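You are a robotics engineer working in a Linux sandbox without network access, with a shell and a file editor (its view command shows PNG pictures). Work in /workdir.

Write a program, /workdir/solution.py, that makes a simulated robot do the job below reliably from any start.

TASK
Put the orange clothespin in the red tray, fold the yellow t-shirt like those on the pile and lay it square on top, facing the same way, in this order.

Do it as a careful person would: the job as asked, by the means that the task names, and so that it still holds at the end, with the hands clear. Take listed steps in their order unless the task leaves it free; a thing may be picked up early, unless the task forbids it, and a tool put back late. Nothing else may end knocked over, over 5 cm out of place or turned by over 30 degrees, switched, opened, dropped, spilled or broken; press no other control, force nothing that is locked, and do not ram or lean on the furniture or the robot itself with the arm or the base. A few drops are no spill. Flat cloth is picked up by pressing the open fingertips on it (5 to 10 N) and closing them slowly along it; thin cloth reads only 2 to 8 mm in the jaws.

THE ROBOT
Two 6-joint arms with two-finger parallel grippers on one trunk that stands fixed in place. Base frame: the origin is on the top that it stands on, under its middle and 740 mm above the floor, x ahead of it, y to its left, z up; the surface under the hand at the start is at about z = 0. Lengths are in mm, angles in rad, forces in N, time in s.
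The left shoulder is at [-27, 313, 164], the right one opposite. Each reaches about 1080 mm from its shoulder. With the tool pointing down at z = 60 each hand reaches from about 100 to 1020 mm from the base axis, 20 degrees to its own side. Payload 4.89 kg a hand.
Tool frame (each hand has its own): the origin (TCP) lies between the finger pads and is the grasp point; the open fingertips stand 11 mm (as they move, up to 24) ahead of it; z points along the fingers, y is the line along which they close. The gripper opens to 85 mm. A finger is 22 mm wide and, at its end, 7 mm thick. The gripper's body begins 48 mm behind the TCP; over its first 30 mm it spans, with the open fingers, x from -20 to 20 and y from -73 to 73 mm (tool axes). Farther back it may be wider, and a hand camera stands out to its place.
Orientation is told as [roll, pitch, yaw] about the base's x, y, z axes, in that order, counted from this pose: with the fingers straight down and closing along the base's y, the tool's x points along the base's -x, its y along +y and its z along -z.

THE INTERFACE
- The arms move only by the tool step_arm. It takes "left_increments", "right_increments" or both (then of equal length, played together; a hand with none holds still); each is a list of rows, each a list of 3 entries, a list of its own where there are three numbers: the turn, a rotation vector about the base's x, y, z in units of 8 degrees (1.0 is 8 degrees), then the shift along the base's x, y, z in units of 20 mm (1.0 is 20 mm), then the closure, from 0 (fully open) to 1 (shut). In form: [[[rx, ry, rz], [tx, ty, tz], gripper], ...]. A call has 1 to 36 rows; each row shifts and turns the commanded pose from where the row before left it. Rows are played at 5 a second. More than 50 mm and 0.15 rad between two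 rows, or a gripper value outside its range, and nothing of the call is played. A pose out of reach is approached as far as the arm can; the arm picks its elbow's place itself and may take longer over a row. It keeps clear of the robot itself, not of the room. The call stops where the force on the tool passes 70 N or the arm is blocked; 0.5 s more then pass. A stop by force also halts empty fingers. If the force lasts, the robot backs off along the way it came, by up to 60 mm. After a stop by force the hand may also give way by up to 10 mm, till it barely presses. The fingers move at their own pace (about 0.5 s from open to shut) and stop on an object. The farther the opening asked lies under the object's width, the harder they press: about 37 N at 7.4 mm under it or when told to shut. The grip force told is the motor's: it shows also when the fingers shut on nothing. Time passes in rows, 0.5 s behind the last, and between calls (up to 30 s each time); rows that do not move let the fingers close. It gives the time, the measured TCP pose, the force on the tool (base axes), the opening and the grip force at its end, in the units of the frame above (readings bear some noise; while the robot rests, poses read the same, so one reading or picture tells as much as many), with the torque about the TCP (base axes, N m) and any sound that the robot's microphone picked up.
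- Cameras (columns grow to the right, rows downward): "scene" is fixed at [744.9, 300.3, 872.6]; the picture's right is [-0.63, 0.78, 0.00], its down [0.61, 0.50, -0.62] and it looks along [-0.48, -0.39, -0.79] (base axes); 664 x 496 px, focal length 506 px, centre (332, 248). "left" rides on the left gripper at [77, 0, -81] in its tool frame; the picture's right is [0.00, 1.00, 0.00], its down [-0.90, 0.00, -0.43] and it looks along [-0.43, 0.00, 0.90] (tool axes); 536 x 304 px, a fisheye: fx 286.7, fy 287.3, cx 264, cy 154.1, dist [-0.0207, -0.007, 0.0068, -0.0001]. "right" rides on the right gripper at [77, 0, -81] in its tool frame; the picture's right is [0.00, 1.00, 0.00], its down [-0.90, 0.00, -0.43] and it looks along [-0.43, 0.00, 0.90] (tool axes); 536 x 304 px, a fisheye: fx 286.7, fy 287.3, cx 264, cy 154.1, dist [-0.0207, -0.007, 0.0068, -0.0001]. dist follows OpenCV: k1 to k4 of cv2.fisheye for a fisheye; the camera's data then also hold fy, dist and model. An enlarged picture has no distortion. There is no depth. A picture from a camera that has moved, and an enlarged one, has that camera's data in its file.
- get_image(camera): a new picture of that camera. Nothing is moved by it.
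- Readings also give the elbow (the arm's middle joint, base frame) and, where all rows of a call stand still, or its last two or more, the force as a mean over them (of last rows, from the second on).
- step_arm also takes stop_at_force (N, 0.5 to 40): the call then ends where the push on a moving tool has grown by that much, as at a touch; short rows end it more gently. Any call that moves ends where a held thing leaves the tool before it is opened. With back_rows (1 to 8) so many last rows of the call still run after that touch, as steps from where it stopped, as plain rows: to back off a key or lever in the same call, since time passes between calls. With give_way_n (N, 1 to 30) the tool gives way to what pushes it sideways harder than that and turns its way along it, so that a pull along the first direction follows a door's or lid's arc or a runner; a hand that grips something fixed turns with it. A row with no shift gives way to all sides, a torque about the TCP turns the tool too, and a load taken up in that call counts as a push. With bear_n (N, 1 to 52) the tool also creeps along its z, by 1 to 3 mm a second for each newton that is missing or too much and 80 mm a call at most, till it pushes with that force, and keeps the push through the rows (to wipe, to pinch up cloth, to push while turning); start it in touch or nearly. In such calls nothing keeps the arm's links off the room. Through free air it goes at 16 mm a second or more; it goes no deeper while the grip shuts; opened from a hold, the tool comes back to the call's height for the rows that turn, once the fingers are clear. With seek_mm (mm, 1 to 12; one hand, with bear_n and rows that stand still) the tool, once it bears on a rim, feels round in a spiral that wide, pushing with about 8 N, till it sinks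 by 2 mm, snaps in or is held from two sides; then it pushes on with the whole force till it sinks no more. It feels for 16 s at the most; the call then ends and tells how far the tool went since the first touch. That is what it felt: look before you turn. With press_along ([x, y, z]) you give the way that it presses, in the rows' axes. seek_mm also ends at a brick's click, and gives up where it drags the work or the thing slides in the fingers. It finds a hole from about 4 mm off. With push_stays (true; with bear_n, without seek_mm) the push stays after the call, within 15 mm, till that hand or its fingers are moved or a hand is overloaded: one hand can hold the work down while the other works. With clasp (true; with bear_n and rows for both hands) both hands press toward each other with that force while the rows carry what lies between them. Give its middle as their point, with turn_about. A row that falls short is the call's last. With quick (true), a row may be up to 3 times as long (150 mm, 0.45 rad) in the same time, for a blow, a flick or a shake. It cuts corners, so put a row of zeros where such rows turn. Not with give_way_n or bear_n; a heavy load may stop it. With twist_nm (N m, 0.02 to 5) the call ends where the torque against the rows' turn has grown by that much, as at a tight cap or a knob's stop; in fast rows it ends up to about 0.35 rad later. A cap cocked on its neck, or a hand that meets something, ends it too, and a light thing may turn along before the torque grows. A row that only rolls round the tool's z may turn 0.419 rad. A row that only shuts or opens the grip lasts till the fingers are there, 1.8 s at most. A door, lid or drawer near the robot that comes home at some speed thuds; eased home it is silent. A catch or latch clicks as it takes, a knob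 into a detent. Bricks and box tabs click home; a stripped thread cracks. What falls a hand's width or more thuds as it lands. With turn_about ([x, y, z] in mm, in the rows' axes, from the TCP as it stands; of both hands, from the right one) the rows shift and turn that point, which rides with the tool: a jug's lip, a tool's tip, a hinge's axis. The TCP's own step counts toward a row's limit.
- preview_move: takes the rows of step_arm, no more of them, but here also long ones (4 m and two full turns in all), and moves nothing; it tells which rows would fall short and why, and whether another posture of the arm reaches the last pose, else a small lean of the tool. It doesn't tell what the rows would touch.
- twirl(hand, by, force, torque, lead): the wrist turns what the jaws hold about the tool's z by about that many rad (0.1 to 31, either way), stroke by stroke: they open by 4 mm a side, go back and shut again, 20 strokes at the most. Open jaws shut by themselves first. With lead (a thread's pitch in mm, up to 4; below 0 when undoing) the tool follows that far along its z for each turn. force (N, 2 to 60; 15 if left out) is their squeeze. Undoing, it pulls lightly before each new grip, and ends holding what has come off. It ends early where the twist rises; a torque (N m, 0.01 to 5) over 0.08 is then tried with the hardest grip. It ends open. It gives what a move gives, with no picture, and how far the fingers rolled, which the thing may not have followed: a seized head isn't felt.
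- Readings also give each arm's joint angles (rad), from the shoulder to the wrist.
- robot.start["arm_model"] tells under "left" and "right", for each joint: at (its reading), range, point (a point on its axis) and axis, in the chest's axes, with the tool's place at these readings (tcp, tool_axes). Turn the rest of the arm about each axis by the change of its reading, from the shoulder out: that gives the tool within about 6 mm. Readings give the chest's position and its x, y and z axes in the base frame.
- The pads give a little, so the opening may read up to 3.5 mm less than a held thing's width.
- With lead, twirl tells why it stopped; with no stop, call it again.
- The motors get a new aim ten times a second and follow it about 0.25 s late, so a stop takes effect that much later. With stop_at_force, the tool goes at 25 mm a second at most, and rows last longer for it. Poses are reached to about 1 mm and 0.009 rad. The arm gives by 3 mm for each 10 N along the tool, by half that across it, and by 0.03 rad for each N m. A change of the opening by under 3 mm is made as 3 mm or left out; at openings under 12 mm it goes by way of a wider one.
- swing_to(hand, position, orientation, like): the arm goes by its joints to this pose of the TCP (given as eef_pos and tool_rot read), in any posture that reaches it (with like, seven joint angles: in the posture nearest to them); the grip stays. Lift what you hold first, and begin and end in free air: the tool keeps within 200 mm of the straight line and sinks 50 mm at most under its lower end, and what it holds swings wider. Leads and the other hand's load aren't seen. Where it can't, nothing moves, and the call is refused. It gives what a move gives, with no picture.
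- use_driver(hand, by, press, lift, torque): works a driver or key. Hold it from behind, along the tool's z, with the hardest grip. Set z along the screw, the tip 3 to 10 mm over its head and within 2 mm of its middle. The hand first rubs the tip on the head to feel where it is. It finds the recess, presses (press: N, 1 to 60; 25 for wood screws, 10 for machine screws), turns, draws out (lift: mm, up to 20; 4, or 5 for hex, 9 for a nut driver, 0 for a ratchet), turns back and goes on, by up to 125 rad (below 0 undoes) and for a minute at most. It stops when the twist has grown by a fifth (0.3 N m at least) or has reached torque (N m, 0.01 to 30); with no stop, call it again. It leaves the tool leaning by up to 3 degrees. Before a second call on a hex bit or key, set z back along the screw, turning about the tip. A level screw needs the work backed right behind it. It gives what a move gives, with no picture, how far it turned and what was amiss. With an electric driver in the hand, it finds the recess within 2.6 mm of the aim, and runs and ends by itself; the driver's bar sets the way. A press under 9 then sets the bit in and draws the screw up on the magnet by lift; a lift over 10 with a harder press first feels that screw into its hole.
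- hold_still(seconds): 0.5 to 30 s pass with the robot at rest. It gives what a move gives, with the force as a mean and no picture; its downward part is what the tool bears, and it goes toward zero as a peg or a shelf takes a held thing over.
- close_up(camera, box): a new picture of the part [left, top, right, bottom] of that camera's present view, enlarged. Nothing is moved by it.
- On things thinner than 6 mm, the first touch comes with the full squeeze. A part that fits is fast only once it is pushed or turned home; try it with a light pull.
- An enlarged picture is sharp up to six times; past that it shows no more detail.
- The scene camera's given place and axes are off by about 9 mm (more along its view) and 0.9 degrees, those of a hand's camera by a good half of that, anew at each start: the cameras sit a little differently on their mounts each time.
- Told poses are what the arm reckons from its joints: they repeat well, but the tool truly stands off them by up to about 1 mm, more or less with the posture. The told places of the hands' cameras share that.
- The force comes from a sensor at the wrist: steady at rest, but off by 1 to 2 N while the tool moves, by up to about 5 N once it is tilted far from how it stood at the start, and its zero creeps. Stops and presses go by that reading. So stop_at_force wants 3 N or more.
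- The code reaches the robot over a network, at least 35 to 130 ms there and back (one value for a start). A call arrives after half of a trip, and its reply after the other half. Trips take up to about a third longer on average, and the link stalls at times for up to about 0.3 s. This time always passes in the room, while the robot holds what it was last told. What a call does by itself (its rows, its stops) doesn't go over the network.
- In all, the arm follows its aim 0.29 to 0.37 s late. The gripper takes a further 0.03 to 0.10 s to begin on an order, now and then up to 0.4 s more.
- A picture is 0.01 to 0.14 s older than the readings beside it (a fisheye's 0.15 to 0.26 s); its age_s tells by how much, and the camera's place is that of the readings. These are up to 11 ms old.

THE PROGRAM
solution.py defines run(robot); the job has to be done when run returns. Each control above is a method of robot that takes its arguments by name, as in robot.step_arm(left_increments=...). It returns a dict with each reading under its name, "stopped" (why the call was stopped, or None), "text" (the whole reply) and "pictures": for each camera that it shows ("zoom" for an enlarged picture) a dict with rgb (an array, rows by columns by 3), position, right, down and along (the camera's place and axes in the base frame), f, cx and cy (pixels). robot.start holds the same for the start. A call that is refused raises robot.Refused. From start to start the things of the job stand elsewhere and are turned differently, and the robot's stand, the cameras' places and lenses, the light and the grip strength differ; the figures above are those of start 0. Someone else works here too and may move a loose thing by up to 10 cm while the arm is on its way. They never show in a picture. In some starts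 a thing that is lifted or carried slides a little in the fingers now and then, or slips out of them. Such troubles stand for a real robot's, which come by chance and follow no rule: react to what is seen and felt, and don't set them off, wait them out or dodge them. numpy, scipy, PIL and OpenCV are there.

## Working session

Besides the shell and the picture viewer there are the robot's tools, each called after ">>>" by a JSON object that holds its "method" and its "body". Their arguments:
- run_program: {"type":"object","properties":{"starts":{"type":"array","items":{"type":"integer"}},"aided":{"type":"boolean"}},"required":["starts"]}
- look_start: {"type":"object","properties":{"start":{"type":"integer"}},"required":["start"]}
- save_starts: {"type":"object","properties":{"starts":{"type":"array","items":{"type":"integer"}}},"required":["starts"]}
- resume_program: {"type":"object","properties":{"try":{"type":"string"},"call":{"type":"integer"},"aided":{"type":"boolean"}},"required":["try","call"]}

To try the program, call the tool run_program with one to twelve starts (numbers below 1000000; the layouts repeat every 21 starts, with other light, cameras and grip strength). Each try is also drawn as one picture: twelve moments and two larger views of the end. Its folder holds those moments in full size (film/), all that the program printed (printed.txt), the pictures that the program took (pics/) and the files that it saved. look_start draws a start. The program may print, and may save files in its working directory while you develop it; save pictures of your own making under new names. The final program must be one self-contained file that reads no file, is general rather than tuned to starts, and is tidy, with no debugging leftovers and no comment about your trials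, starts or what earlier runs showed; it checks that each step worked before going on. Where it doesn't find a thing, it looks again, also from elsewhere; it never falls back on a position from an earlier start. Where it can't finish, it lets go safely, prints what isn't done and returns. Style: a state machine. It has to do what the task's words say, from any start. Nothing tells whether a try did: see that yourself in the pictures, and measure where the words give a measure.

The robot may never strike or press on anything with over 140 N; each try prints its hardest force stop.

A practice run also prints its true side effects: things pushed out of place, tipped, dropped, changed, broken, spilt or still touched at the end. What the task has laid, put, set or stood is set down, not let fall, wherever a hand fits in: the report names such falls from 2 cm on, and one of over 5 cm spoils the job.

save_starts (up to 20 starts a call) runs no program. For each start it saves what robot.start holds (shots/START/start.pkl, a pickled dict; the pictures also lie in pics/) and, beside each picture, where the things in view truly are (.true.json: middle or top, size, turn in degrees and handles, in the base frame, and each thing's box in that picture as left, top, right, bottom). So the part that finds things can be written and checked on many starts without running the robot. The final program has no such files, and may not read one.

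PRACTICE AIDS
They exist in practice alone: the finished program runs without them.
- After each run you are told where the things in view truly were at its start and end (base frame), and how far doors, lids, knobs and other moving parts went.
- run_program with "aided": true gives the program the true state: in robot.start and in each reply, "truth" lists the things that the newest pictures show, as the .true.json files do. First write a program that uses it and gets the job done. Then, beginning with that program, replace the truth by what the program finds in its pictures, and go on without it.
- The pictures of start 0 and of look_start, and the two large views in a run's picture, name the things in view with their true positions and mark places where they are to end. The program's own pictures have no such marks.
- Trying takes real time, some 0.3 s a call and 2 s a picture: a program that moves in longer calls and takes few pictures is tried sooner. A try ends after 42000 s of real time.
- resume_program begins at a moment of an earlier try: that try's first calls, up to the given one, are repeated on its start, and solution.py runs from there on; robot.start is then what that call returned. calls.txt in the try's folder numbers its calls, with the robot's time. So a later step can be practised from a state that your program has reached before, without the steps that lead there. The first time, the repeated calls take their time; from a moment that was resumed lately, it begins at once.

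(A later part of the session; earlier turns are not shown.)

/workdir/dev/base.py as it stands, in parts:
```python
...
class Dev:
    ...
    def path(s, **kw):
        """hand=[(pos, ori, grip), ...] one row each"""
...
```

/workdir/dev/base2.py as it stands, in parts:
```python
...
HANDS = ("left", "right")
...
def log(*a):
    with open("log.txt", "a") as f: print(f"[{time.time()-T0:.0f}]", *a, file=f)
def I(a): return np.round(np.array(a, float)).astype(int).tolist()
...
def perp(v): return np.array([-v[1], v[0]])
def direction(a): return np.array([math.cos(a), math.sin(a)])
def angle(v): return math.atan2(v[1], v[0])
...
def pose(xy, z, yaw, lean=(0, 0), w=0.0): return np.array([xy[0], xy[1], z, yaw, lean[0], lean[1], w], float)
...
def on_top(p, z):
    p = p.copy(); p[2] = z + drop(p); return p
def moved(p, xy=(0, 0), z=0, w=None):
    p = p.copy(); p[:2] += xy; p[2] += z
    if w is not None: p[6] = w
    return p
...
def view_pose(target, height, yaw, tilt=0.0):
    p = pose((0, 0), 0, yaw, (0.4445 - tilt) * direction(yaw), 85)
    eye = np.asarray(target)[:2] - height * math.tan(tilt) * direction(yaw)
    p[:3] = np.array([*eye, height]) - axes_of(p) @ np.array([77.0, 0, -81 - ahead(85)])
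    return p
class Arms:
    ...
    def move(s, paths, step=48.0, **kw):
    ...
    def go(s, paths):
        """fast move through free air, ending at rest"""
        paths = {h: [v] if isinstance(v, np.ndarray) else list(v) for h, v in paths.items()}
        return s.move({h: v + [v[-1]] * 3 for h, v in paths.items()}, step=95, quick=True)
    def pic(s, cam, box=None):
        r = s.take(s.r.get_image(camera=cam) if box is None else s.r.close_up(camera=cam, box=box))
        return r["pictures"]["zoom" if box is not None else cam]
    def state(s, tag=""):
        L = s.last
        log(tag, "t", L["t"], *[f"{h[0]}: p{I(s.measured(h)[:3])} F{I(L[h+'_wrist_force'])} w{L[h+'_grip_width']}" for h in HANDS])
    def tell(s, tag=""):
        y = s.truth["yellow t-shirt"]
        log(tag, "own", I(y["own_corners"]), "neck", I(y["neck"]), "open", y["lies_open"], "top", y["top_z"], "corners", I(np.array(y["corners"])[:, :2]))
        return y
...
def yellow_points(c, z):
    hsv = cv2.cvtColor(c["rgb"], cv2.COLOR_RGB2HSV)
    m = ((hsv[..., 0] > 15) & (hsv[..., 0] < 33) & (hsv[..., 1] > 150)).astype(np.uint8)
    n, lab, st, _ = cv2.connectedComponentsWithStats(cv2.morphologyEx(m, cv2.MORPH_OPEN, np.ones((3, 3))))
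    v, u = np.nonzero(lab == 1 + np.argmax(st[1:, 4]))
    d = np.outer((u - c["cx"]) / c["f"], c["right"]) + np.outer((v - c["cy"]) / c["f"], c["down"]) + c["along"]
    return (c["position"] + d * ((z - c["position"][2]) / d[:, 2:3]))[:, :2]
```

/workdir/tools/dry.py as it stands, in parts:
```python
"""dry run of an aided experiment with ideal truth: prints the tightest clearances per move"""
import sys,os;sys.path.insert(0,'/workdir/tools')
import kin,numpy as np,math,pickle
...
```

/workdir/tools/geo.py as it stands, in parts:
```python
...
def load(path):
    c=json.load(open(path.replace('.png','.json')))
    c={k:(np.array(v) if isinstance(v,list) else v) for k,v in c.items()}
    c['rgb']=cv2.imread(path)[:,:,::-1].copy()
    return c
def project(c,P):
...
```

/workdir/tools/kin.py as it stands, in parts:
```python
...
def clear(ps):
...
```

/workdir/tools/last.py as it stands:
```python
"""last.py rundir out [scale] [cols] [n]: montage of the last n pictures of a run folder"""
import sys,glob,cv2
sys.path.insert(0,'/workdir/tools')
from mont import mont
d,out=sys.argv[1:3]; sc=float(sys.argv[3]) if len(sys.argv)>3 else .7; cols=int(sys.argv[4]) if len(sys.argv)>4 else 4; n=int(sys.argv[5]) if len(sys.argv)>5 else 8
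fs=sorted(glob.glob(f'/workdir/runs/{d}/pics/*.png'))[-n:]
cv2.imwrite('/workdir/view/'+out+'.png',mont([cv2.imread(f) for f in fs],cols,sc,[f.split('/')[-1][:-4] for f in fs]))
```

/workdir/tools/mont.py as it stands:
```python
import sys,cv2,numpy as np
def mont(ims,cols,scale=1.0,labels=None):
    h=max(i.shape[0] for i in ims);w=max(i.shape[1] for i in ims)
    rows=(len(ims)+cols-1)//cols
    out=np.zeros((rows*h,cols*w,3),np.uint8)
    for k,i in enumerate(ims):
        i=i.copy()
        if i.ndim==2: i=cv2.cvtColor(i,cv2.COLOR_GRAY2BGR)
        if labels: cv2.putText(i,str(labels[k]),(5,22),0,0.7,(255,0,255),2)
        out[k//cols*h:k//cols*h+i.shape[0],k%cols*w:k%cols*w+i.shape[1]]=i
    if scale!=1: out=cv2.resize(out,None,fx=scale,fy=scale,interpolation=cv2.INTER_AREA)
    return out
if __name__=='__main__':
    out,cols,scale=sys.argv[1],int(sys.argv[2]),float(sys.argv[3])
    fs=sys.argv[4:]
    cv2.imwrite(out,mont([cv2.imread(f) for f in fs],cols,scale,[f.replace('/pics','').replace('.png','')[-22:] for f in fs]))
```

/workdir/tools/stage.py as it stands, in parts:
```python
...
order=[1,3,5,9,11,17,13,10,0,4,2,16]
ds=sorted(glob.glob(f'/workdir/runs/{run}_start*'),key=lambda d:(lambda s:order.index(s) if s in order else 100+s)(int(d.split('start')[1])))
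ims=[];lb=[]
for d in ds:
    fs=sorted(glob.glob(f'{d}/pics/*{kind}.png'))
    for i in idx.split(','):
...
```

View /workdir/view/a.png

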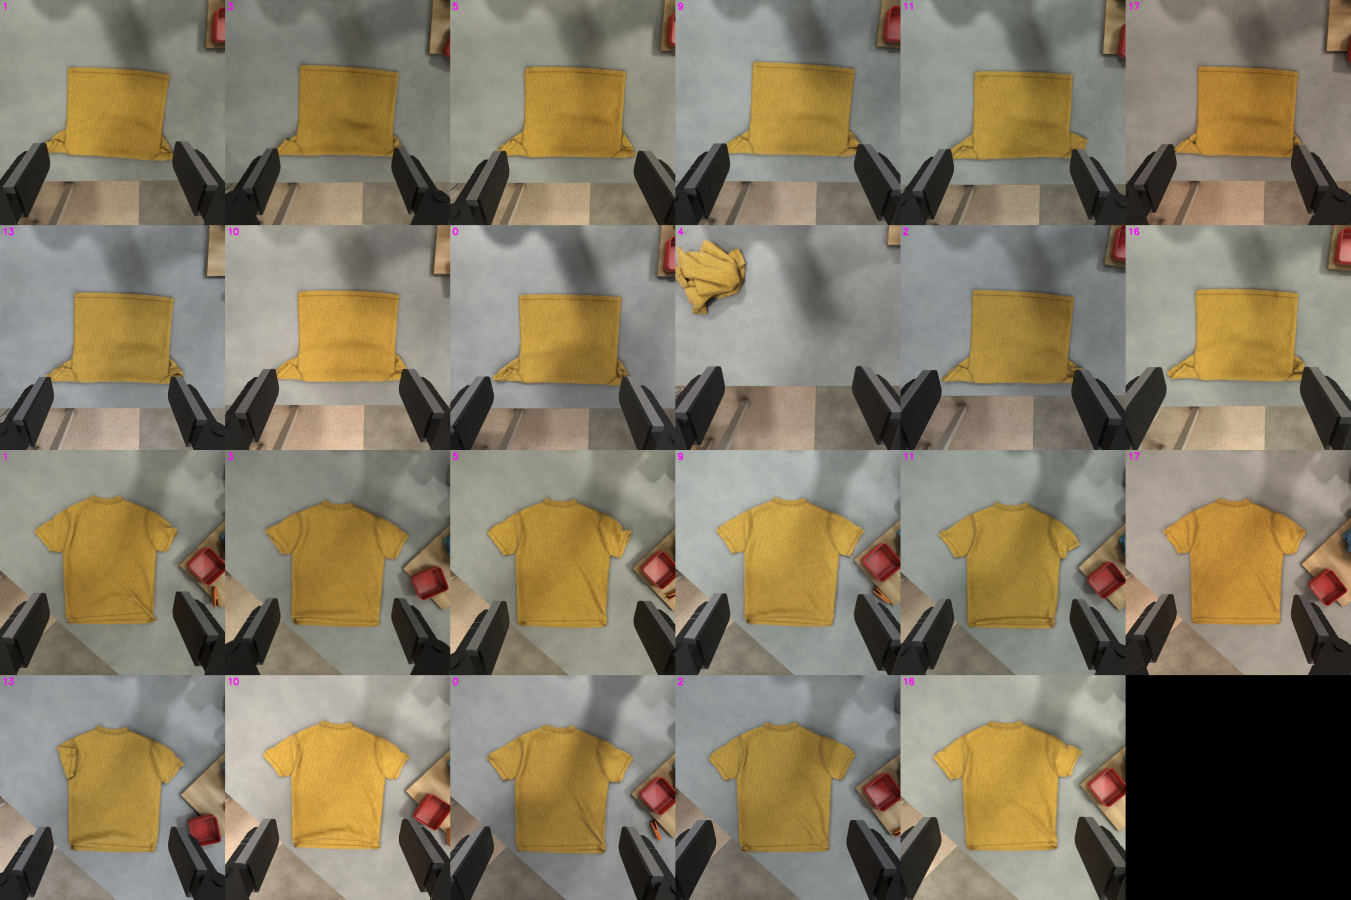

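```bash
cd /workdir && cat > tools/crop.py <<'E'
"""crop.py run idx[,idx] x0 y0 x1 y1 scale cols [kind]: cropped montage, stage-major"""
import sys,glob,cv2
sys.path.insert(0,'/workdir/tools')
from mont import mont
run,idx=sys.argv[1:3]; x0,y0,x1,y1=map(int,sys.argv[3:7]); sc=float(sys.argv[7]); cols=int(sys.argv[8]); kind=sys.argv[9] if len(sys.argv)>9 else 'zoom'
order=[1,3,5,9,11,17,13,10,0,4,2,16]
ds=sorted(glob.glob(f'/workdir/runs/{run}_start*'),key=lambda d:(lambda s:order.index(s) if s in order else 100+s)(int(d.split('start')[1])))
ims=[];lb=[]
for k in idx.split(','):
    for d in ds:
        fs=sorted(glob.glob(f'{d}/pics/*{kind}.png'))
        try: ims.append(cv2.imread(fs[int(k)])[y0:y1,x0:x1])
        except IndexError: ims.append(cv2.imread(fs[0])[y0:y1,x0:x1]*0)
        lb.append(d.split('start')[1])
cv2.imwrite('/workdir/view/a.png',mont(ims,cols,sc,lb))
E
python3 tools/crop.py 012 3,5 140 95 400 445 0.9 6; for s in 1 3 5 9 11 17 13 10 0 2 16; do echo -n "$s: "; grep -h " shut" runs/012_start$s/log.txt | sed 's/.*l: p\[.*\] F\[.*, \(.*\)\] w\(.*\) r: p.* F\[.*, \(.*\)\] w\(.*\)/\2\/\4 (\1,\3)/' | tr '\n' ' '; echo; done
```

```text
1: 5.2/4.0 (3,6) 2.3/2.3 (7,3) 2.3/3.2 (11,8) 2.3/3.6 (5,8) 4.3/4.3 (8,8) 5.9/6.8 (10,16) 
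3: 4.0/2.9 (2,6) 2.4/2.4 (8,28) 2.9/3.6 (7,9) 3.6/4.0 (6,7) 4.3/4.3 (6,9) 5.5/6.8 (12,13) 
5: 4.7/3.7 (4,6) 2.8/2.8 (8,14) 2.8/2.8 (8,8) 3.1/3.7 (6,7) 5.9/4.7 (9,6) 4.0/8.7 (11,15) 
9: 4.6/2.7 (5,6) 4.2/2.3 (8,20) 3.0/4.2 (8,7) 3.4/3.0 (5,8) 6.5/4.2 (12,6) 4.2/3.0 (10,8) 
11: 5.1/3.2 (5,5) 2.7/3.5 (10,7) 8.4/4.1 (10,9) 2.7/3.5 (8,7) 7.3/4.1 (13,7) 3.5/4.3 (14,30) 
17: 6.8/4.8 (7,4) 3.2/2.8 (12,4) 3.5/3.5 (11,5) 4.0/3.5 (8,5) 6.5/6.0 (10,7) 6.0/6.0 (10,9) 
13: 4.8/2.8 (4,3) 2.8/2.4 (7,30) 3.2/4.4 (7,11) 3.2/4.4 (6,10) 4.4/4.4 (8,8) 5.2/4.8 (10,11) 
10: 3.8/3.1 (5,3) 2.4/2.8 (8,4) 3.1/3.1 (9,7) 2.8/3.8 (8,5) 7.3/3.8 (10,6) 4.9/3.5 (11,13) 
0: 4.3/3.1 (5,7) 2.4/2.9 (9,3) 2.4/3.1 (8,8) 3.1/4.0 (5,8) 7.6/4.0 (9,9) 4.8/6.5 (14,13) 
2: 5.7/2.1 (2,3) 2.9/2.9 (8,32) 2.3/3.6 (7,6) 3.1/3.6 (6,4) 4.7/3.6 (6,8) 4.7/3.1 (8,6) 
16: 3.6/3.6 (4,4) 2.4/2.8 (8,13) 2.8/4.0 (8,5) 3.6/2.8 (6,6) 4.4/5.2 (8,7) 13.2/14.8 (4,1) 
```

View /workdir/view/a.png

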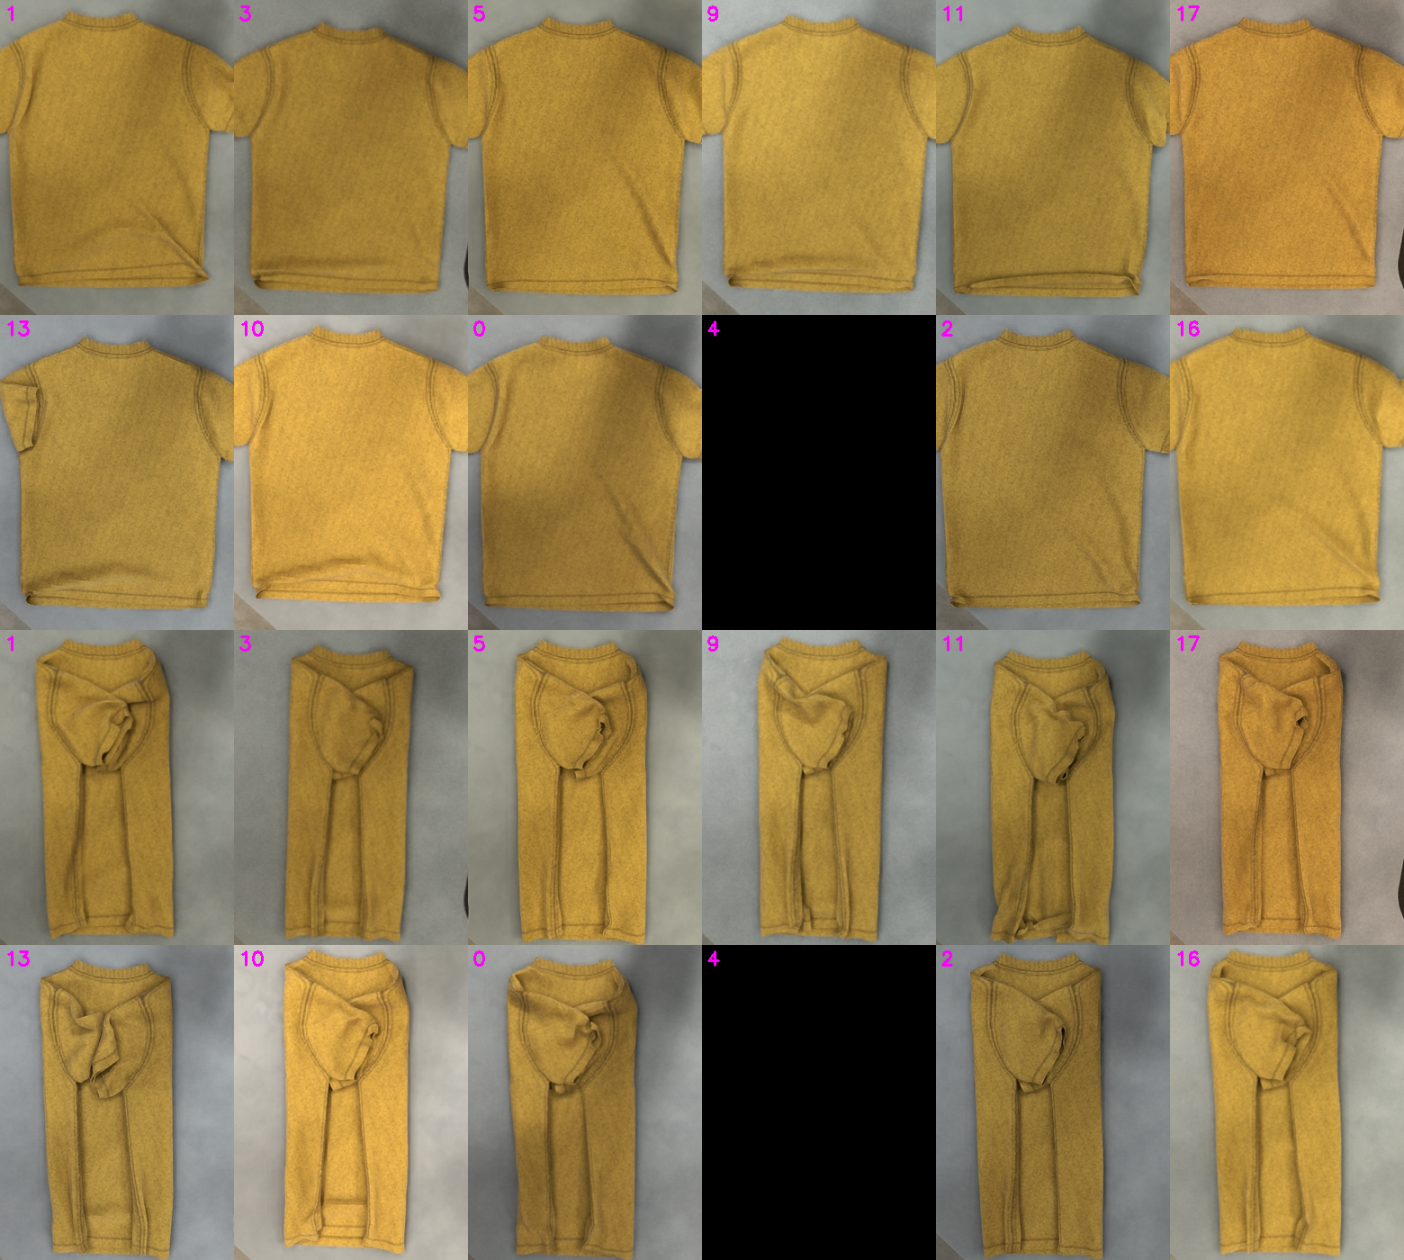

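```bash
cd /workdir && python3 tools/crop.py 012 6 130 120 410 430 0.8 6; cp view/a.png view/b.png; python3 tools/crop.py 012 7 0 0 536 536 0.418 6;  python3 - <<'E'
import cv2,numpy as np
a,b=cv2.imread('/workdir/view/b.png'),cv2.imread('/workdir/view/a.png');w=min(a.shape[1],b.shape[1])
cv2.imwrite('/workdir/view/a.png',np.vstack([a[:,:w],b[:,:w]]))
E
grep -A1 "S1 own" runs/012_start3/log.txt | cut -c1-200; for s in 1 3 5 9 11 17 13 10 0 2 16; do echo -n "$s: "; grep -h "variant\|\] u \|loop" runs/012_start$s/log.txt | cut -d' ' -f2- | tr '\n' ' ' | cut -c1-200; echo; done
```

```text
[253] S1 own [[406, 5, 2], [380, -315, 7], [668, -410, 2], [654, 27, 20]] neck [565, -194, 2] open 0.69 top 32.0 corners [[680, -424], [690, 42], [406, 5], [380, -315]]
[302]  shut t 32.2 l: p[427, -11, 1] F[-3, -1, 8] w2.4 r: p[404, -302, 2] F[-8, 0, 28] w2.4
1: variant 0 lift 0 grip 0 release 0 widths [[-164, 87], [-224, 92], [-150, 93], [-150, 98], [-151, 98]] u [-7, 431] widths [[-95, 84], [-94, 90], [-94, 90], [-96, 91], [-97, 89]] u [-5, 436] u [-4, 213]

3: variant 1 lift 1 grip 0 release 0 widths [[-151, 82], [-233, 81], [-154, 80], [-156, 84], [-158, 83]] u [5, 436] widths [[-88, 81], [-91, 78], [-92, 77], [-95, 78], [-97, 77]] u [7, 439] u [8, 220] v 

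5: variant 2 lift 0 grip 1 release 0 widths [[-159, 96], [-223, 101], [-148, 99], [-150, 102], [-152, 102]] u [-6, 444] widths [[-83, 93], [-86, 99], [-86, 97], [-90, 97], [-90, 95]] u [-4, 445] u [1, 22

9: variant 3 lift 1 grip 1 release 0 widths [[-156, 99], [-218, 96], [-142, 95], [-145, 97], [-148, 96]] u [-4, 436] widths [[-82, 96], [-82, 92], [-84, 91], [-83, 90], [-84, 88]] u [-2, 440] u [-3, 211]

11: variant 4 lift 0 grip 2 release 0 widths [[-137, 84], [-230, 92], [-146, 95], [-146, 98], [-146, 93]] u [6, 440] widths [[-77, 81], [-83, 89], [-83, 91], [-82, 94], [-78, 87]] u [9, 442] u [7, 210] v 

17: variant 5 lift 1 grip 2 release 0 widths [[-161, 90], [-221, 90], [-147, 89], [-149, 90], [-152, 91]] u [-4, 432] widths [[-83, 87], [-86, 86], [-87, 86], [-88, 86], [-89, 84]] u [-1, 437] u [-4, 205]

13: variant 6 lift 0 grip 0 release 1 widths [[-139, 81], [-167, 84], [-148, 86], [-149, 89], [-153, 90]] u [4, 440] widths [[-103, 78], [-102, 80], [-100, 82], [-97, 83], [-92, 83]] u [6, 442] u [6, 219]

10: variant 7 lift 1 grip 0 release 1 widths [[-174, 82], [-221, 87], [-151, 87], [-154, 90], [-157, 88]] u [-11, 432] widths [[-88, 80], [-89, 84], [-89, 83], [-94, 85], [-98, 81]] u [-9, 436] u [-10, 20

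0: variant 8 lift 0 grip 1 release 1 widths [[-153, 80], [-226, 85], [-150, 85], [-151, 85], [-154, 88]] u [2, 441] widths [[-88, 75], [-97, 83], [-95, 81], [-90, 80], [-88, 78]] u [4, 447] u [4, 219] v 

2: variant 10 lift 0 grip 2 release 1 widths [[-168, 85], [-230, 84], [-157, 85], [-158, 89], [-161, 87]] u [7, 443] widths [[-97, 83], [-98, 80], [-99, 80], [-101, 81], [-100, 79]] u [-2, 447] u [1, 211

16: variant 11 lift 1 grip 2 release 1 widths [[-187, 89], [-232, 86], [-159, 88], [-160, 88], [-163, 88]] u [-15, 435] widths [[-95, 85], [-95, 84], [-94, 85], [-96, 84], [-97, 82]] u [-14, 438] u [-18, 
```

View /workdir/view/a.png

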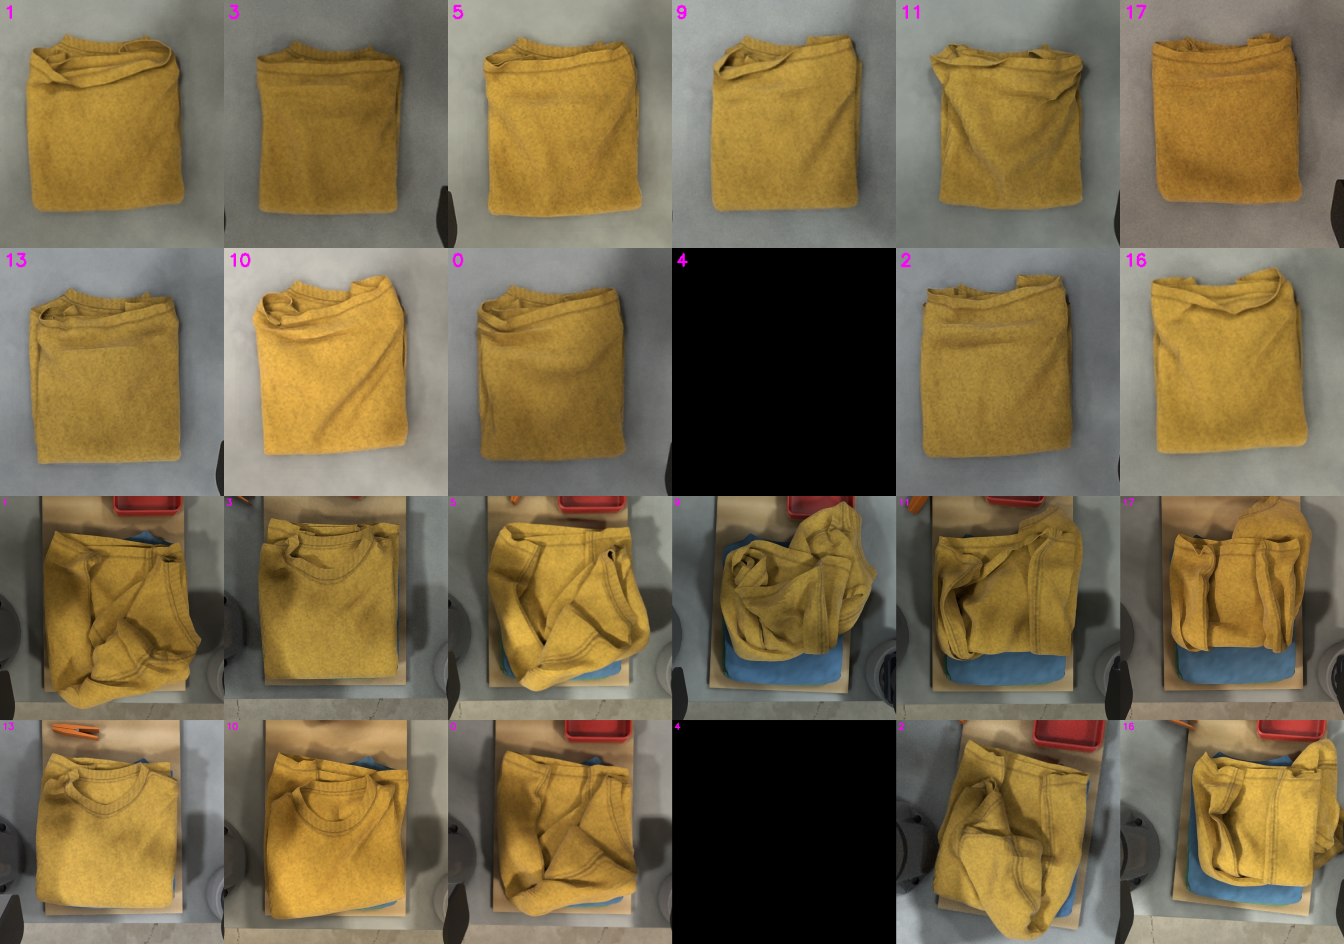

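```bash
cd /workdir
python3 - <<'E'
import json,glob
for s in range(21):
    T={}
    for f in glob.glob(f'/workdir/shots/{s}/**/*.true.json',recursive=True):
        d=json.load(open(f)); 
        for t in (d if isinstance(d,list) else d.get('things',d.get('truth',[]))): T[t['name']]=t
    g=lambda n:[int(x) for x in T[n].get('centre',T[n].get('top',[0,0]))[:2]]+[T[n].get('yaw')] if n in T else None
    print(s,g('folded blue t-shirt'),g('laundry board'),g('red tray'),g('orange clothespin'),g('yellow t-shirt'))
E
cat > /tmp/opt.py <<'E'
import sys;sys.path.insert(0,'/workdir/tools')
from kin import *
from scipy.optimize import minimize
def poses(x,c,z,half):
    return {'left':pose(c+(0,half),z,-math.pi/2+x[4],x[0:2],24),'right':pose(c-(0,half),z,math.pi/2+x[5],x[2:4],24)}
def score(ps):
    o,K=clear(ps)
    if 'IK' in o: return None
    return {k:v for k,v in o.items() if isinstance(v,tuple)}
def cost(x,c,z,half):
    s=score(poses(x,c,z,half))
    if s is None: return 1e3
    return sum(max(0,28-v[0])**2 for v in s.values())*0.02+6*x[1]**2+4*x[3]**2+2*(x[0]+.2)**2+2*(x[2]+.2)**2+5*x[4]**2+5*x[5]**2
rng=np.random.default_rng(0)
for px in (100,5):
  for d,z in ((120,255),(50,205),(-20,140),(-85,80),(-110,90)):
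    c=np.array([px+d,200.]);best=None
    X=rng.uniform([-.8,-.6,-.2,-.5,-.3,-.3],[.8,.3,1.1,.5,.3,.3],(250,6));cs=[cost(x,c,z,62) for x in X]
    for i in np.argsort(cs)[:2]:
        r=minimize(cost,X[i],args=(c,z,62),method='Nelder-Mead',options=dict(maxfev=260,initial_simplex=X[i]+np.vstack([np.zeros(6),np.eye(6)*.15])))
        print(px,d,z,round(r.fun,1),r.x.round(2),{k:v for k,v in score(poses(r.x,c,z,62)).items() if v[0]<30},flush=True)
E
python3 /tmp/opt.py
```

```text
0 None None [288, 155, -90.0] [370, 253, 159.0] [425, -478, None]
1 None None [286, 151, -89.0] [332, 258, -35.0] [505, -483, None]
2 None None None [293, 303, -105.0] [445, -511, None]
3 None None None [280, 365, 152.0] [496, -462, None]
4 None None None [188, 341, 80.0] [334, -436, None]
5 None None [288, 155, -90.0] [294, 262, -108.0] [513, -473, None]
6 None None None [181, 339, -129.0] [284, -415, None]
7 None None None [239, 264, 37.0] [397, -485, None]
8 None None [288, 155, -90.0] [302, 359, 45.0] [457, -446, None]
9 None None [282, 125, -93.0] [353, 222, -176.0] [496, -509, None]
10 None None [333, 203, 14.0] [345, 330, 147.0] [461, -454, None]
11 None None [309, 174, 175.0] [283, 317, -129.0] [493, -485, None]
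12 None None [280, 145, -90.0] [344, 267, 110.0] [413, -454, None]
13 None None [369, 240, 62.0] [257, 260, 172.0] [474, -429, None]
14 None None [315, 192, 2.0] [317, 343, -173.0] [438, -468, None]
15 None None None [273, 387, -73.0] [437, -390, None]
16 None None [283, 139, -94.0] [276, 321, 161.0] [480, -428, None]
17 None None None [301, 363, -174.0] [502, -462, None]
18 None None None [326, 321, -46.0] [431, -464, None]
19 None None [263, 141, -98.0] [340, 323, -137.0] [458, -550, None]
20 None None [328, 223, 81.0] [270, 338, 43.0] [448, -484, None]
100 120 255 0.0 [-0.2  0.  -0.2  0.   0.  -0. ] {}
100 120 255 0.0 [-0.2  0.  -0.2 -0.   0.   0. ] {}
100 50 205 0.0 [-0.2  -0.   -0.17  0.01  0.   -0.  ] {'rpole': (28, 'w2')}
100 50 205 0.0 [-0.2   0.   -0.17  0.01  0.    0.  ] {'rpole': (28, 'w2')}
100 -20 140 0.2 [-0.23 -0.07  0.06  0.07 -0.04 -0.01] {'arms': (28, 'w3', 'w3'), 'lself': (28, 'cam', 'link'), 'rpole': (28, 'w2')}
100 -20 140 0.2 [-0.3  -0.07  0.08  0.04 -0.03  0.01] {'lself': (28, 'cam', 'base'), 'rpole': (28, 'w2')}
100 -85 80 0.7 [-0.48 -0.11  0.14  0.21  0.09 -0.01] {'arms': (28, 'w1', 'w3'), 'lself': (28, 'cam', 'link'), 'rpole': (28, 'w2')}
100 -85 80 0.7 [-0.53 -0.06  0.15  0.2   0.08  0.  ] {'lself': (28, 'cam', 'link'), 'rpole': (28, 'w2')}
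100 -110 90 0.7 [-0.42  0.01  0.14  0.25  0.13 -0.  ] {'lself': (28, 'cam', 'link'), 'rpole': (28, 'w2')}
100 -110 90 0.6 [-0.45  0.03  0.07  0.27  0.02 -0.01] {'arms': (28, 'w3', 'w3'), 'lself': (28, 'cam', 'link'), 'rpole': (28, 'w2')}
5 120 255 0.0 [-0.2   0.01 -0.09  0.04 -0.01 -0.  ] {'rpole': (28, 'w2')}
5 120 255 0.0 [-0.2  -0.   -0.08  0.03 -0.    0.  ] {'rpole': (28, 'w2')}
5 50 205 0.2 [-0.21  0.01  0.08  0.15 -0.01 -0.  ] {'arms': (28, 'w3', 'w3'), 'rpole': (28, 'w2')}
5 50 205 0.2 [-0.21  0.01  0.08  0.15 -0.    0.  ] {'arms': (28, 'w3', 'w3'), 'rpole': (28, 'w2')}
5 -20 140 0.5 [-0.32  0.06  0.12  0.26  0.01 -0.  ] {'arms': (28, 'w3', 'w3'), 'rpole': (28, 'w2')}
5 -20 140 0.6 [-0.23  0.01  0.22  0.22  0.02 -0.05] {'arms': (28, 'w3', 'w3'), 'rpole': (28, 'w2')}
5 -85 80 0.6 [-0.26  0.09  0.15  0.27 -0.04  0.01] {'arms': (28, 'w3', 'w3'), 'rpole': (28, 'fore')}
5 -85 80 0.6 [-0.28  0.11  0.15  0.27  0.05  0.04] {'rpole': (28, 'fore')}
5 -110 90 0.8 [-0.14  0.09  0.24  0.27  0.03  0.02] {'arms': (27, 'w3', 'w3'), 'rpole': (28, 'fore')}
5 -110 90 0.7 [-0.17  0.08  0.24  0.27 -0.01  0.04] {'arms': (28, 'w3', 'w3'), 'rpole': (28, 'fore')}
```

```bash
cd /workdir && cat tools/geo.py; ls runs/012_start0/pics | grep png | tr '\n' ' '; python3 tools/mont.py view/a.png 3 0.8 runs/012_start0/pics/002_left.png runs/012_start0/pics/003_right.png runs/012_start0/pics/005_zoom.png shots/3/pics/000_scene.png shots/6/pics/000_scene.png shots/15/pics/000_scene.png 2>&1 | tail -1; ls shots/3 shots/3/pics
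```

```text
import json,cv2,numpy as np
def load(path):
    c=json.load(open(path.replace('.png','.json')))
    c={k:(np.array(v) if isinstance(v,list) else v) for k,v in c.items()}
    c['rgb']=cv2.imread(path)[:,:,::-1].copy()
    return c
def project(c,P):
    d=np.asarray(P,float)-c['position']
    x,y,z=d@c['right'],d@c['down'],d@c['along']
    if c.get('model')=='fisheye':
        r=np.hypot(x,y)+1e-9; t=np.arctan2(r,z); k=c['dist']
        td=t*(1+k[0]*t**2+k[1]*t**4+k[2]*t**6+k[3]*t**8)
        return np.stack([c['cx']+c['f']*td*x/r,c['cy']+c['fy']*td*y/r],-1)
    z=np.where(z>1,z,1e-3)
    return np.stack([c['cx']+c['f']*x/z,c['cy']+c['f']*y/z],-1)
def rect(c,x0=-150,x1=950,y0=-800,y1=750,s=2.0,z=0,grid=True):
    X,Y=np.meshgrid(np.arange(x0,x1,s),np.arange(y0,y1,s),indexing='ij')
    uv=project(c,np.stack([X,Y,np.full_like(X,z)],-1)).astype(np.float32)
    im=cv2.remap(c['rgb'],uv[...,0],uv[...,1],cv2.INTER_LINEAR)[:,:,::-1].copy()
    if grid:
        for x in range(-200,1100,100):
            if x0<=x<x1: cv2.putText(im,str(x),(0,int((x-x0)/s)),0,0.4,(255,0,255),1)
            for y in range(-900,900,100):
                cv2.drawMarker(im,(int((y-y0)/s),int((x-x0)/s)),(255,0,255),0,5)
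        for y in range(-900,900,100): cv2.putText(im,str(y),(int((y-y0)/s),10),0,0.35,(255,0,255),1)
    return im
def ray(c,u,v):
    x=(u-c['cx'])/c['f'];y=(v-c['cy'])/c.get('fy',c['f'])
    if c.get('model')=='fisheye':
        td=np.hypot(x,y);t=td;k=c['dist']
        for _ in range(8): t=td/(1+k[0]*t**2+k[1]*t**4+k[2]*t**6+k[3]*t**8)
        d=np.sin(t)*(x*c['right']+y*c['down'])/td+np.cos(t)*c['along']
    else: d=x*c['right']+y*c['down']+c['along']
    return d/np.linalg.norm(d)
def tri(obs):
    A=np.zeros((3,3));b=np.zeros(3)
    for c,u,v in obs:
        d=ray(c,u,v);M=np.eye(3)-np.outer(d,d);A+=M;b+=M@c['position']
    return np.linalg.solve(A,b)
000_left.png 000_right.png 000_scene.png 002_left.png 003_right.png 006_zoom.png 007_zoom.png 017_zoom.png 023_scene.png 029_zoom.png 037_zoom.png 045_zoom.png 053_zoom.png 060_scene.png 062_scene.png 067_zoom.png 068_zoom.png 069_scene.png AttributeError: 'NoneType' object has no attribute 'shape'
shots/3:
pics
start.pkl

shots/3/pics:
000_left.json
000_left.png
000_left.true.json
000_right.json
000_right.png
000_right.true.json
000_scene.json
000_scene.png
000_scene.true.json
```

View /workdir/view/a.png

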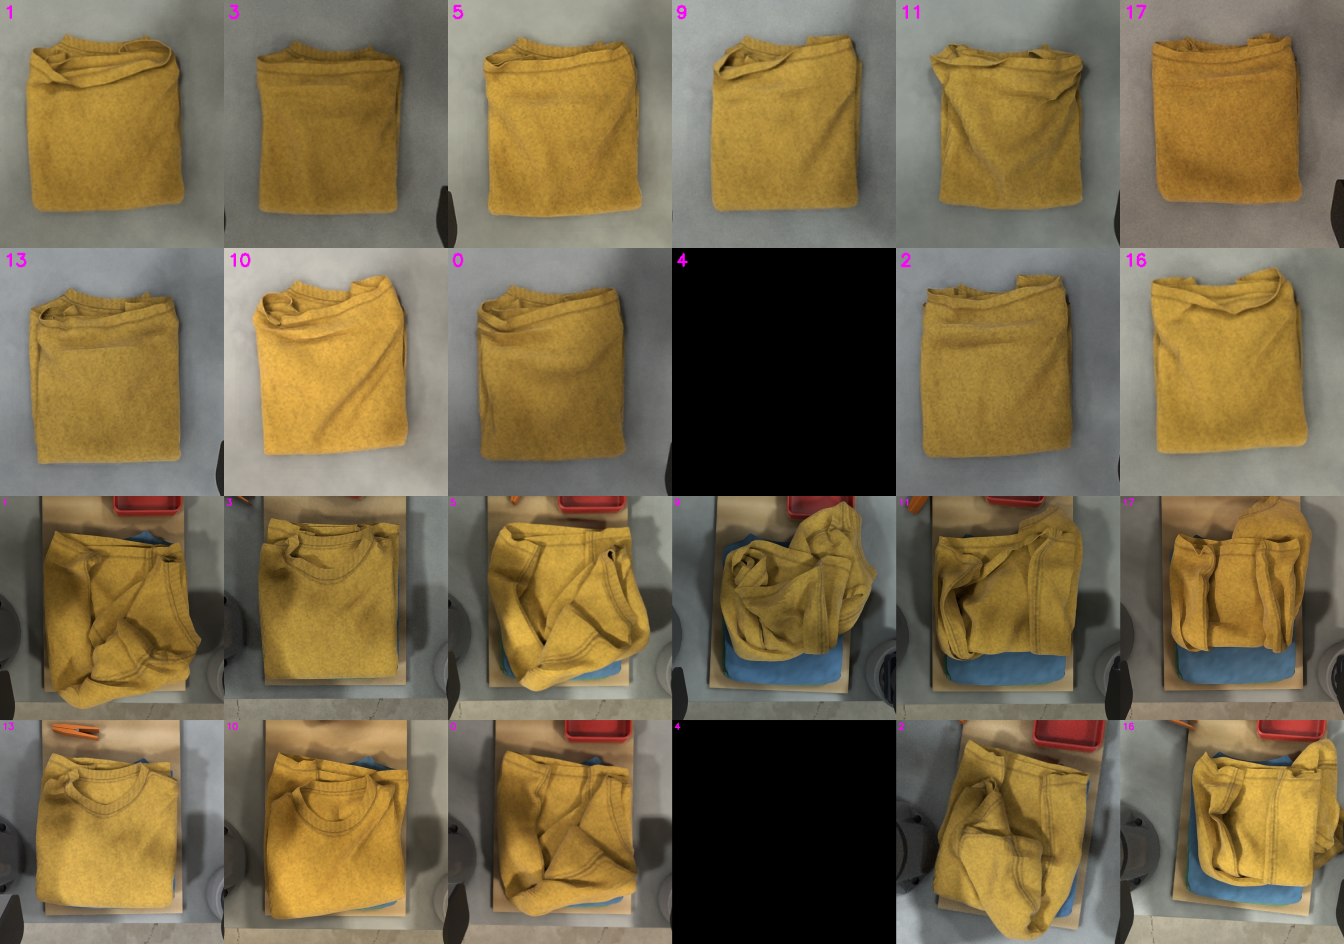

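```bash
cd /workdir && python3 - <<'E'
import sys;sys.path.insert(0,'tools')
from geo import *;from mont import mont
ims=[];lb=[]
C=[(s,load(f'shots/{s}/pics/000_scene.png')) for s in range(40)]
def vis(c):
    uv=project(c,np.array([[-25,0,z] for z in (0,200,400,600)]));return ((uv>0)&(uv<(664,496))).all(1).sum()
C.sort(key=lambda t:-vis(t[1]))
for s,c in C[:6]:
    im=c['rgb'][:,:,::-1].copy()
    for z in range(0,900,100):
        p=project(c,np.array([-25,0,z])).astype(int);cv2.circle(im,tuple(map(int,p)),3,(0,255,0),-1)
    ims.append(im);lb.append(f"{s} {c['position'].round().astype(int)}")
cv2.imwrite('view/a.png',mont(ims,3,0.75,lb))
E
```

```text
(no output)
```

View /workdir/view/a.png

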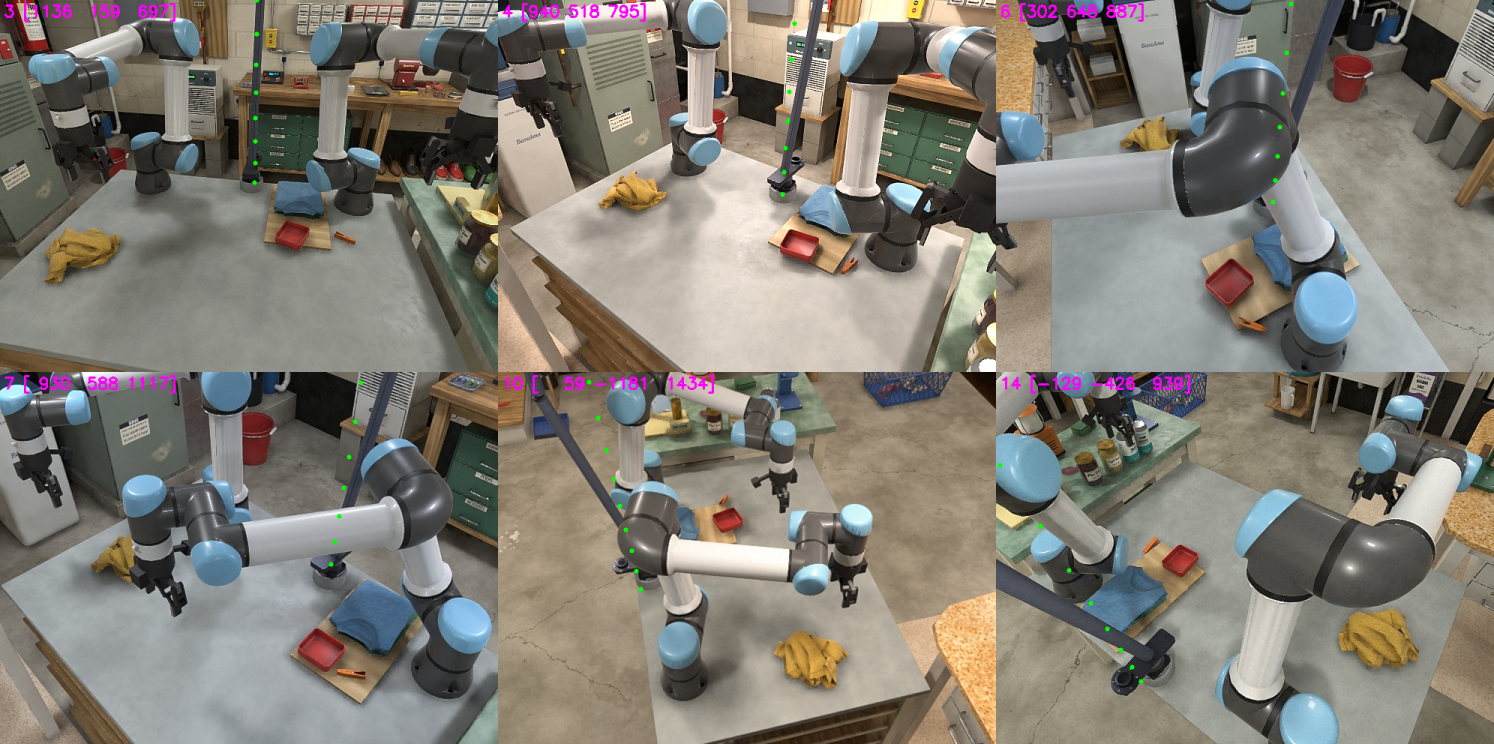

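```bash
cd /workdir && sed -i 's/^POLE=.*/POLE=(np.array([-25,0,0.]),np.array([-135,0,1000.]),24)/' tools/kin.py && python3 - <<'E'
import sys;sys.path.insert(0,'/workdir/tools')
from kin import *
for px,py,yw in ((102,200,0),(86,216,-.09),(101,181,0),(5,202,0),(-20,210,0)):
  out=[]
  for d,z in ((200,280),(125,255),(50,195),(-20,137),(-89,78),(-130,95)):
    f=direction(yw);n=perp(f);c=np.array([px,py])+d*f
    ps={'left':pose(c+64*n,z,yw-math.pi/2,-.25*f-.18*n,24),'right':pose(c-64*n,z,yw+math.pi/2,.25*f+.03*n,24)}
    o,K=clear(ps);out.append({k:v for k,v in o.items() if k=='IK' or isinstance(v,tuple) and v[0]<28})
  print(px,py,out)
E
cat > dev/r5.py <<'E'
BOX = [114, 4, 414, 304]
def seq(*ps): return {h: [p[h] for p in ps] for h in HANDS}
def two(f): return {h: f(h, s) for h, s in zip(HANDS, (1, -1))}
JAW = [164, 100, 364, 300]
def jaws(inner, out, w0, yaw, H, press=2.0, slide=0.12):
    ps = []
    for w in np.linspace(w0, 0, math.ceil(w0 / 9.5) + 1):
        pitch = min(0.4, math.asin(min(1, H / max(w, 12))))
        ps.append(on_top(pose(inner + out * (slide * (w0 - w) + w / 2 * math.cos(pitch)), 0, yaw, pitch * out, w), -press))
    return ps
def pinch(a, g, above=120):
    n = max(len(v) for v in g.values()) + 1
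    a.go({h: moved(v[0], z=above) for h, v in g.items()})
    a.move({h: [moved(v[0], z=z) for z in (42, 14, 5, 0, 0)] + (v[1:] + [v[-1]] * n)[:n - 1] for h, v in g.items()}, step=42); a.state(" shut")
def run(robot):
    a = Arms(robot); cam = a.pic("right", BOX); y = a.tell("start")
    u = direction(math.radians(45)); v = perp(u); neck = np.array(y["neck"])[:2]
    P = (yellow_points(cam, 12) - neck) @ np.array([u, v]).T; far = np.percentile(P[:, 0], 99.7)
    lo, hi = np.percentile(P[np.abs(P[:, 0] - far + 25) < 12, 1], [0.3, 99.7]); neck = neck + v * (lo + hi) / 2; side = (hi - lo) / 2 - 22; log(far, side)
    pinch(a, two(lambda h, s: jaws(neck + (far - 34) * u + s * side * v, u, 48, angle(u) - s * math.pi / 2, 6)))
    for h in HANDS: a.pic(h, JAW)
    c0 = (a.at["left"][:2] + a.at["right"][:2]) / 2; half = side + 1
    pc = np.array([105.0, 202.0]); f = direction(math.radians(1))
    def hold(c, z, phi, k):
        d = direction(phi); n = perp(d)
        return {"left": pose(c + half * n, z, phi - math.pi / 2, k * (-.25 * d - .18 * n)), "right": pose(c - half * n, z, phi + math.pi / 2, k * (.25 * d + .03 * n))}
    pu = angle(u); pf = angle(f)
    a.move(seq(hold(c0 - 30 * u, 90, pu, 0), hold(c0 - 120 * u, 200, pu, 0), hold(c0 - 130 * u, 280, pu, 0)), step=45); a.state("lifted"); a.tell("lifted")
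    def over(d, z): return hold(pc + d * f, z, pf, 1)
    a.move(seq(over(190, 280), over(135, 265)), step=40); a.pic("scene", [340, 100, 620, 420]); a.state("over"); a.tell("over")
    a.move(seq(over(120, 245), over(-60, 95), over(-89, 76)), step=25); a.state("placed"); a.pic("scene", [400, 180, 600, 380]); a.tell("placed")
    a.move({h: [moved(a.at[h], -4 * f, 2, 28), moved(a.at[h], -6 * f, 4, 32), moved(a.at[h], -30 * f, 30, 32), moved(a.at[h], -30 * f, 100, 32)] for h in HANDS}, step=30)
    a.go({"right": [moved(a.at["right"], (220, -120), 60), view_pose(pc + (0, 0), 260, 2.5, 0.85)], "left": [moved(a.at["left"], z=100), view_pose(pc, 470, -math.pi)]})
    a.pic("left", [164, 54, 364, 254]); a.pic("scene", [400, 180, 600, 380]); y = a.tell("end"); a.state("end")
    F = np.array([f, perp(f)]).T
    log("in pile frame: corners", I((np.array(y["corners"])[:, :2] - pc) @ F), "neck", I((np.array(y["neck"])[:2] - pc) @ F), "hem", I((np.array(y["own_corners"])[:2, :2] - pc) @ F), "top", y["top_z"])
E
cat dev/base2.py dev/r5.py > solution.py
```

```text
102 200 [{}, {}, {}, {}, {'lself': (12, 'cam', 'link')}, {'rpole': (19, 'w2')}]
86 216 [{}, {}, {}, {'lself': (25, 'cam', 'base')}, {'lself': (-7, 'cam', 'link')}, {'lself': (18, 'cam', 'link'), 'rpole': (16, 'w2')}]
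101 181 [{}, {}, {}, {}, {}, {'rpole': (13, 'w2')}]
5 202 [{}, {}, {}, {}, {'rpole': (-20, 'w2')}, {'arms': (18, 'w1', 'w3'), 'rpole': (-35, 'w2')}]
-20 210 [{}, {}, {}, {'rpole': (19, 'w2')}, {'arms': (24, 'w1', 'w3'), 'rpole': (-25, 'w2')}, {'arms': (5, 'w1', 'w3'), 'rpole': (-23, 'w2')}]
```

>>> {"method": "resume_program", "body": {"try": "007_start0", "call": 57, "aided": true}}

```text
start 0: the program ran to its end; ended at 118 s after 14 calls; force stops 0; side effects: none; picture: runs/013_start0/film.png
truly, at the start (base frame, mm): orange clothespin middle [370.0, 253.0, 8.0], turned 159.0 degrees; red tray inside top [288.0, 155.0, 15.0], turned -90.0 degrees; yellow t-shirt middle [425.0, -478.0, 28.0], its own corners (two of the hem, then the upper outer ends) [[374.0, -437.0, 2.0], [365.0, -528.0, 2.0], [383.0, -566.0, 1.0], [416.0, -385.0, 1.0]], the middle of its top edge [508.0, -536.0, 2.0], 20% lying open; red tray middle [288.0, 155.0, 26.0], turned -90.0 degrees
truly, at the end (base frame, mm): orange clothespin middle [370.0, 253.0, 8.0], turned 159.0 degrees; red tray inside top [288.0, 155.0, 15.0], turned -90.0 degrees; yellow t-shirt middle [91.0, 204.0, 68.0], its own corners (two of the hem, then the upper outer ends) [[194.0, 286.0, 57.0], [175.0, 146.0, 57.0], [98.0, 163.0, 65.0], [98.0, 257.0, 80.0]], the middle of its top edge [201.0, 190.0, 54.0], 27% lying open; red tray middle [288.0, 155.0, 26.0], turned -90.0 degrees; folded blue t-shirt middle [105.0, 202.0, 42.0], turned -89.0 degrees; laundry board middle [160.0, 205.0, 6.0], turned -90.0 degrees; folded green t-shirt middle [103.0, 205.0, 21.0], turned -91.0 degrees
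```

```bash
cd /workdir && d=$(ls runs | tail -1) && cat runs/$d/log.txt | cut -c1-200; python3 tools/last.py $d a 0.7 3 6
```

```text
[14] start own [[336, -221, 3], [382, -246, 4], [467, -171, 13], [418, -109, 9]] neck [362, -224, 2] open 0.26 top 36.0 corners [[429, -294], [559, -140], [444, -22], [298, -180]]
[14] 206.02243212724113 64.24989466274806
[66]  shut t 102.5 l: p[449, -57, 6] F[3, 1, 10] w8.8 r: p[539, -146, 5] F[2, 4, 13] w6.8
[122] lifted t 105.1 l: p[353, -148, 280] F[0, 0, 0] w7.6 r: p[446, -241, 280] F[0, 1, -1] w6.5
[122] lifted own [[356, -179, 79], [423, -230, 96], [428, -221, 199], [370, -154, 197]] neck [410, -192, 83] open 0.08 top 303.0 corners [[428, -284], [466, -254], [349, -121], [308, -172]]
[190] over t 108.5 l: p[240, 269, 265] F[0, 0, 0] w4.8 r: p[241, 139, 265] F[0, 3, 1] w6.0
[190] over own [[234, 277, 60], [238, 155, 81], [243, 163, 181], [251, 269, 180]] neck [266, 206, 71] open 0.09 top 287.0 corners [[197, 119], [251, 119], [275, 308], [199, 289]]
[260] placed t 112.1 l: p[16, 265, 77] F[1, 0, 1] w4.8 r: p[18, 135, 76] F[1, 2, 1] w6.0
[262] placed own [[193, 286, 58], [175, 146, 58], [98, 163, 65], [96, 258, 80]] neck [201, 190, 54] open 0.25 top 98.0 corners [[12, 117], [187, 103], [193, 293], [10, 291]]
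[287] end own [[194, 286, 57], [175, 146, 57], [98, 163, 65], [98, 257, 80]] neck [201, 190, 54] open 0.27 top 93.0 corners [[189, 102], [200, 286], [1, 290], [-8, 128]]
[287] end t 117.4 l: p[76, 202, 354] F[-1, 1, 1] w85.2 r: p[256, 89, 206] F[0, 0, 3] w85.2
[287] in pile frame: corners [[82, -101], [96, 82], [-102, 90], [-114, -72]] neck [96, -14] hem [[90, 82], [69, -57]] top 93.0
```

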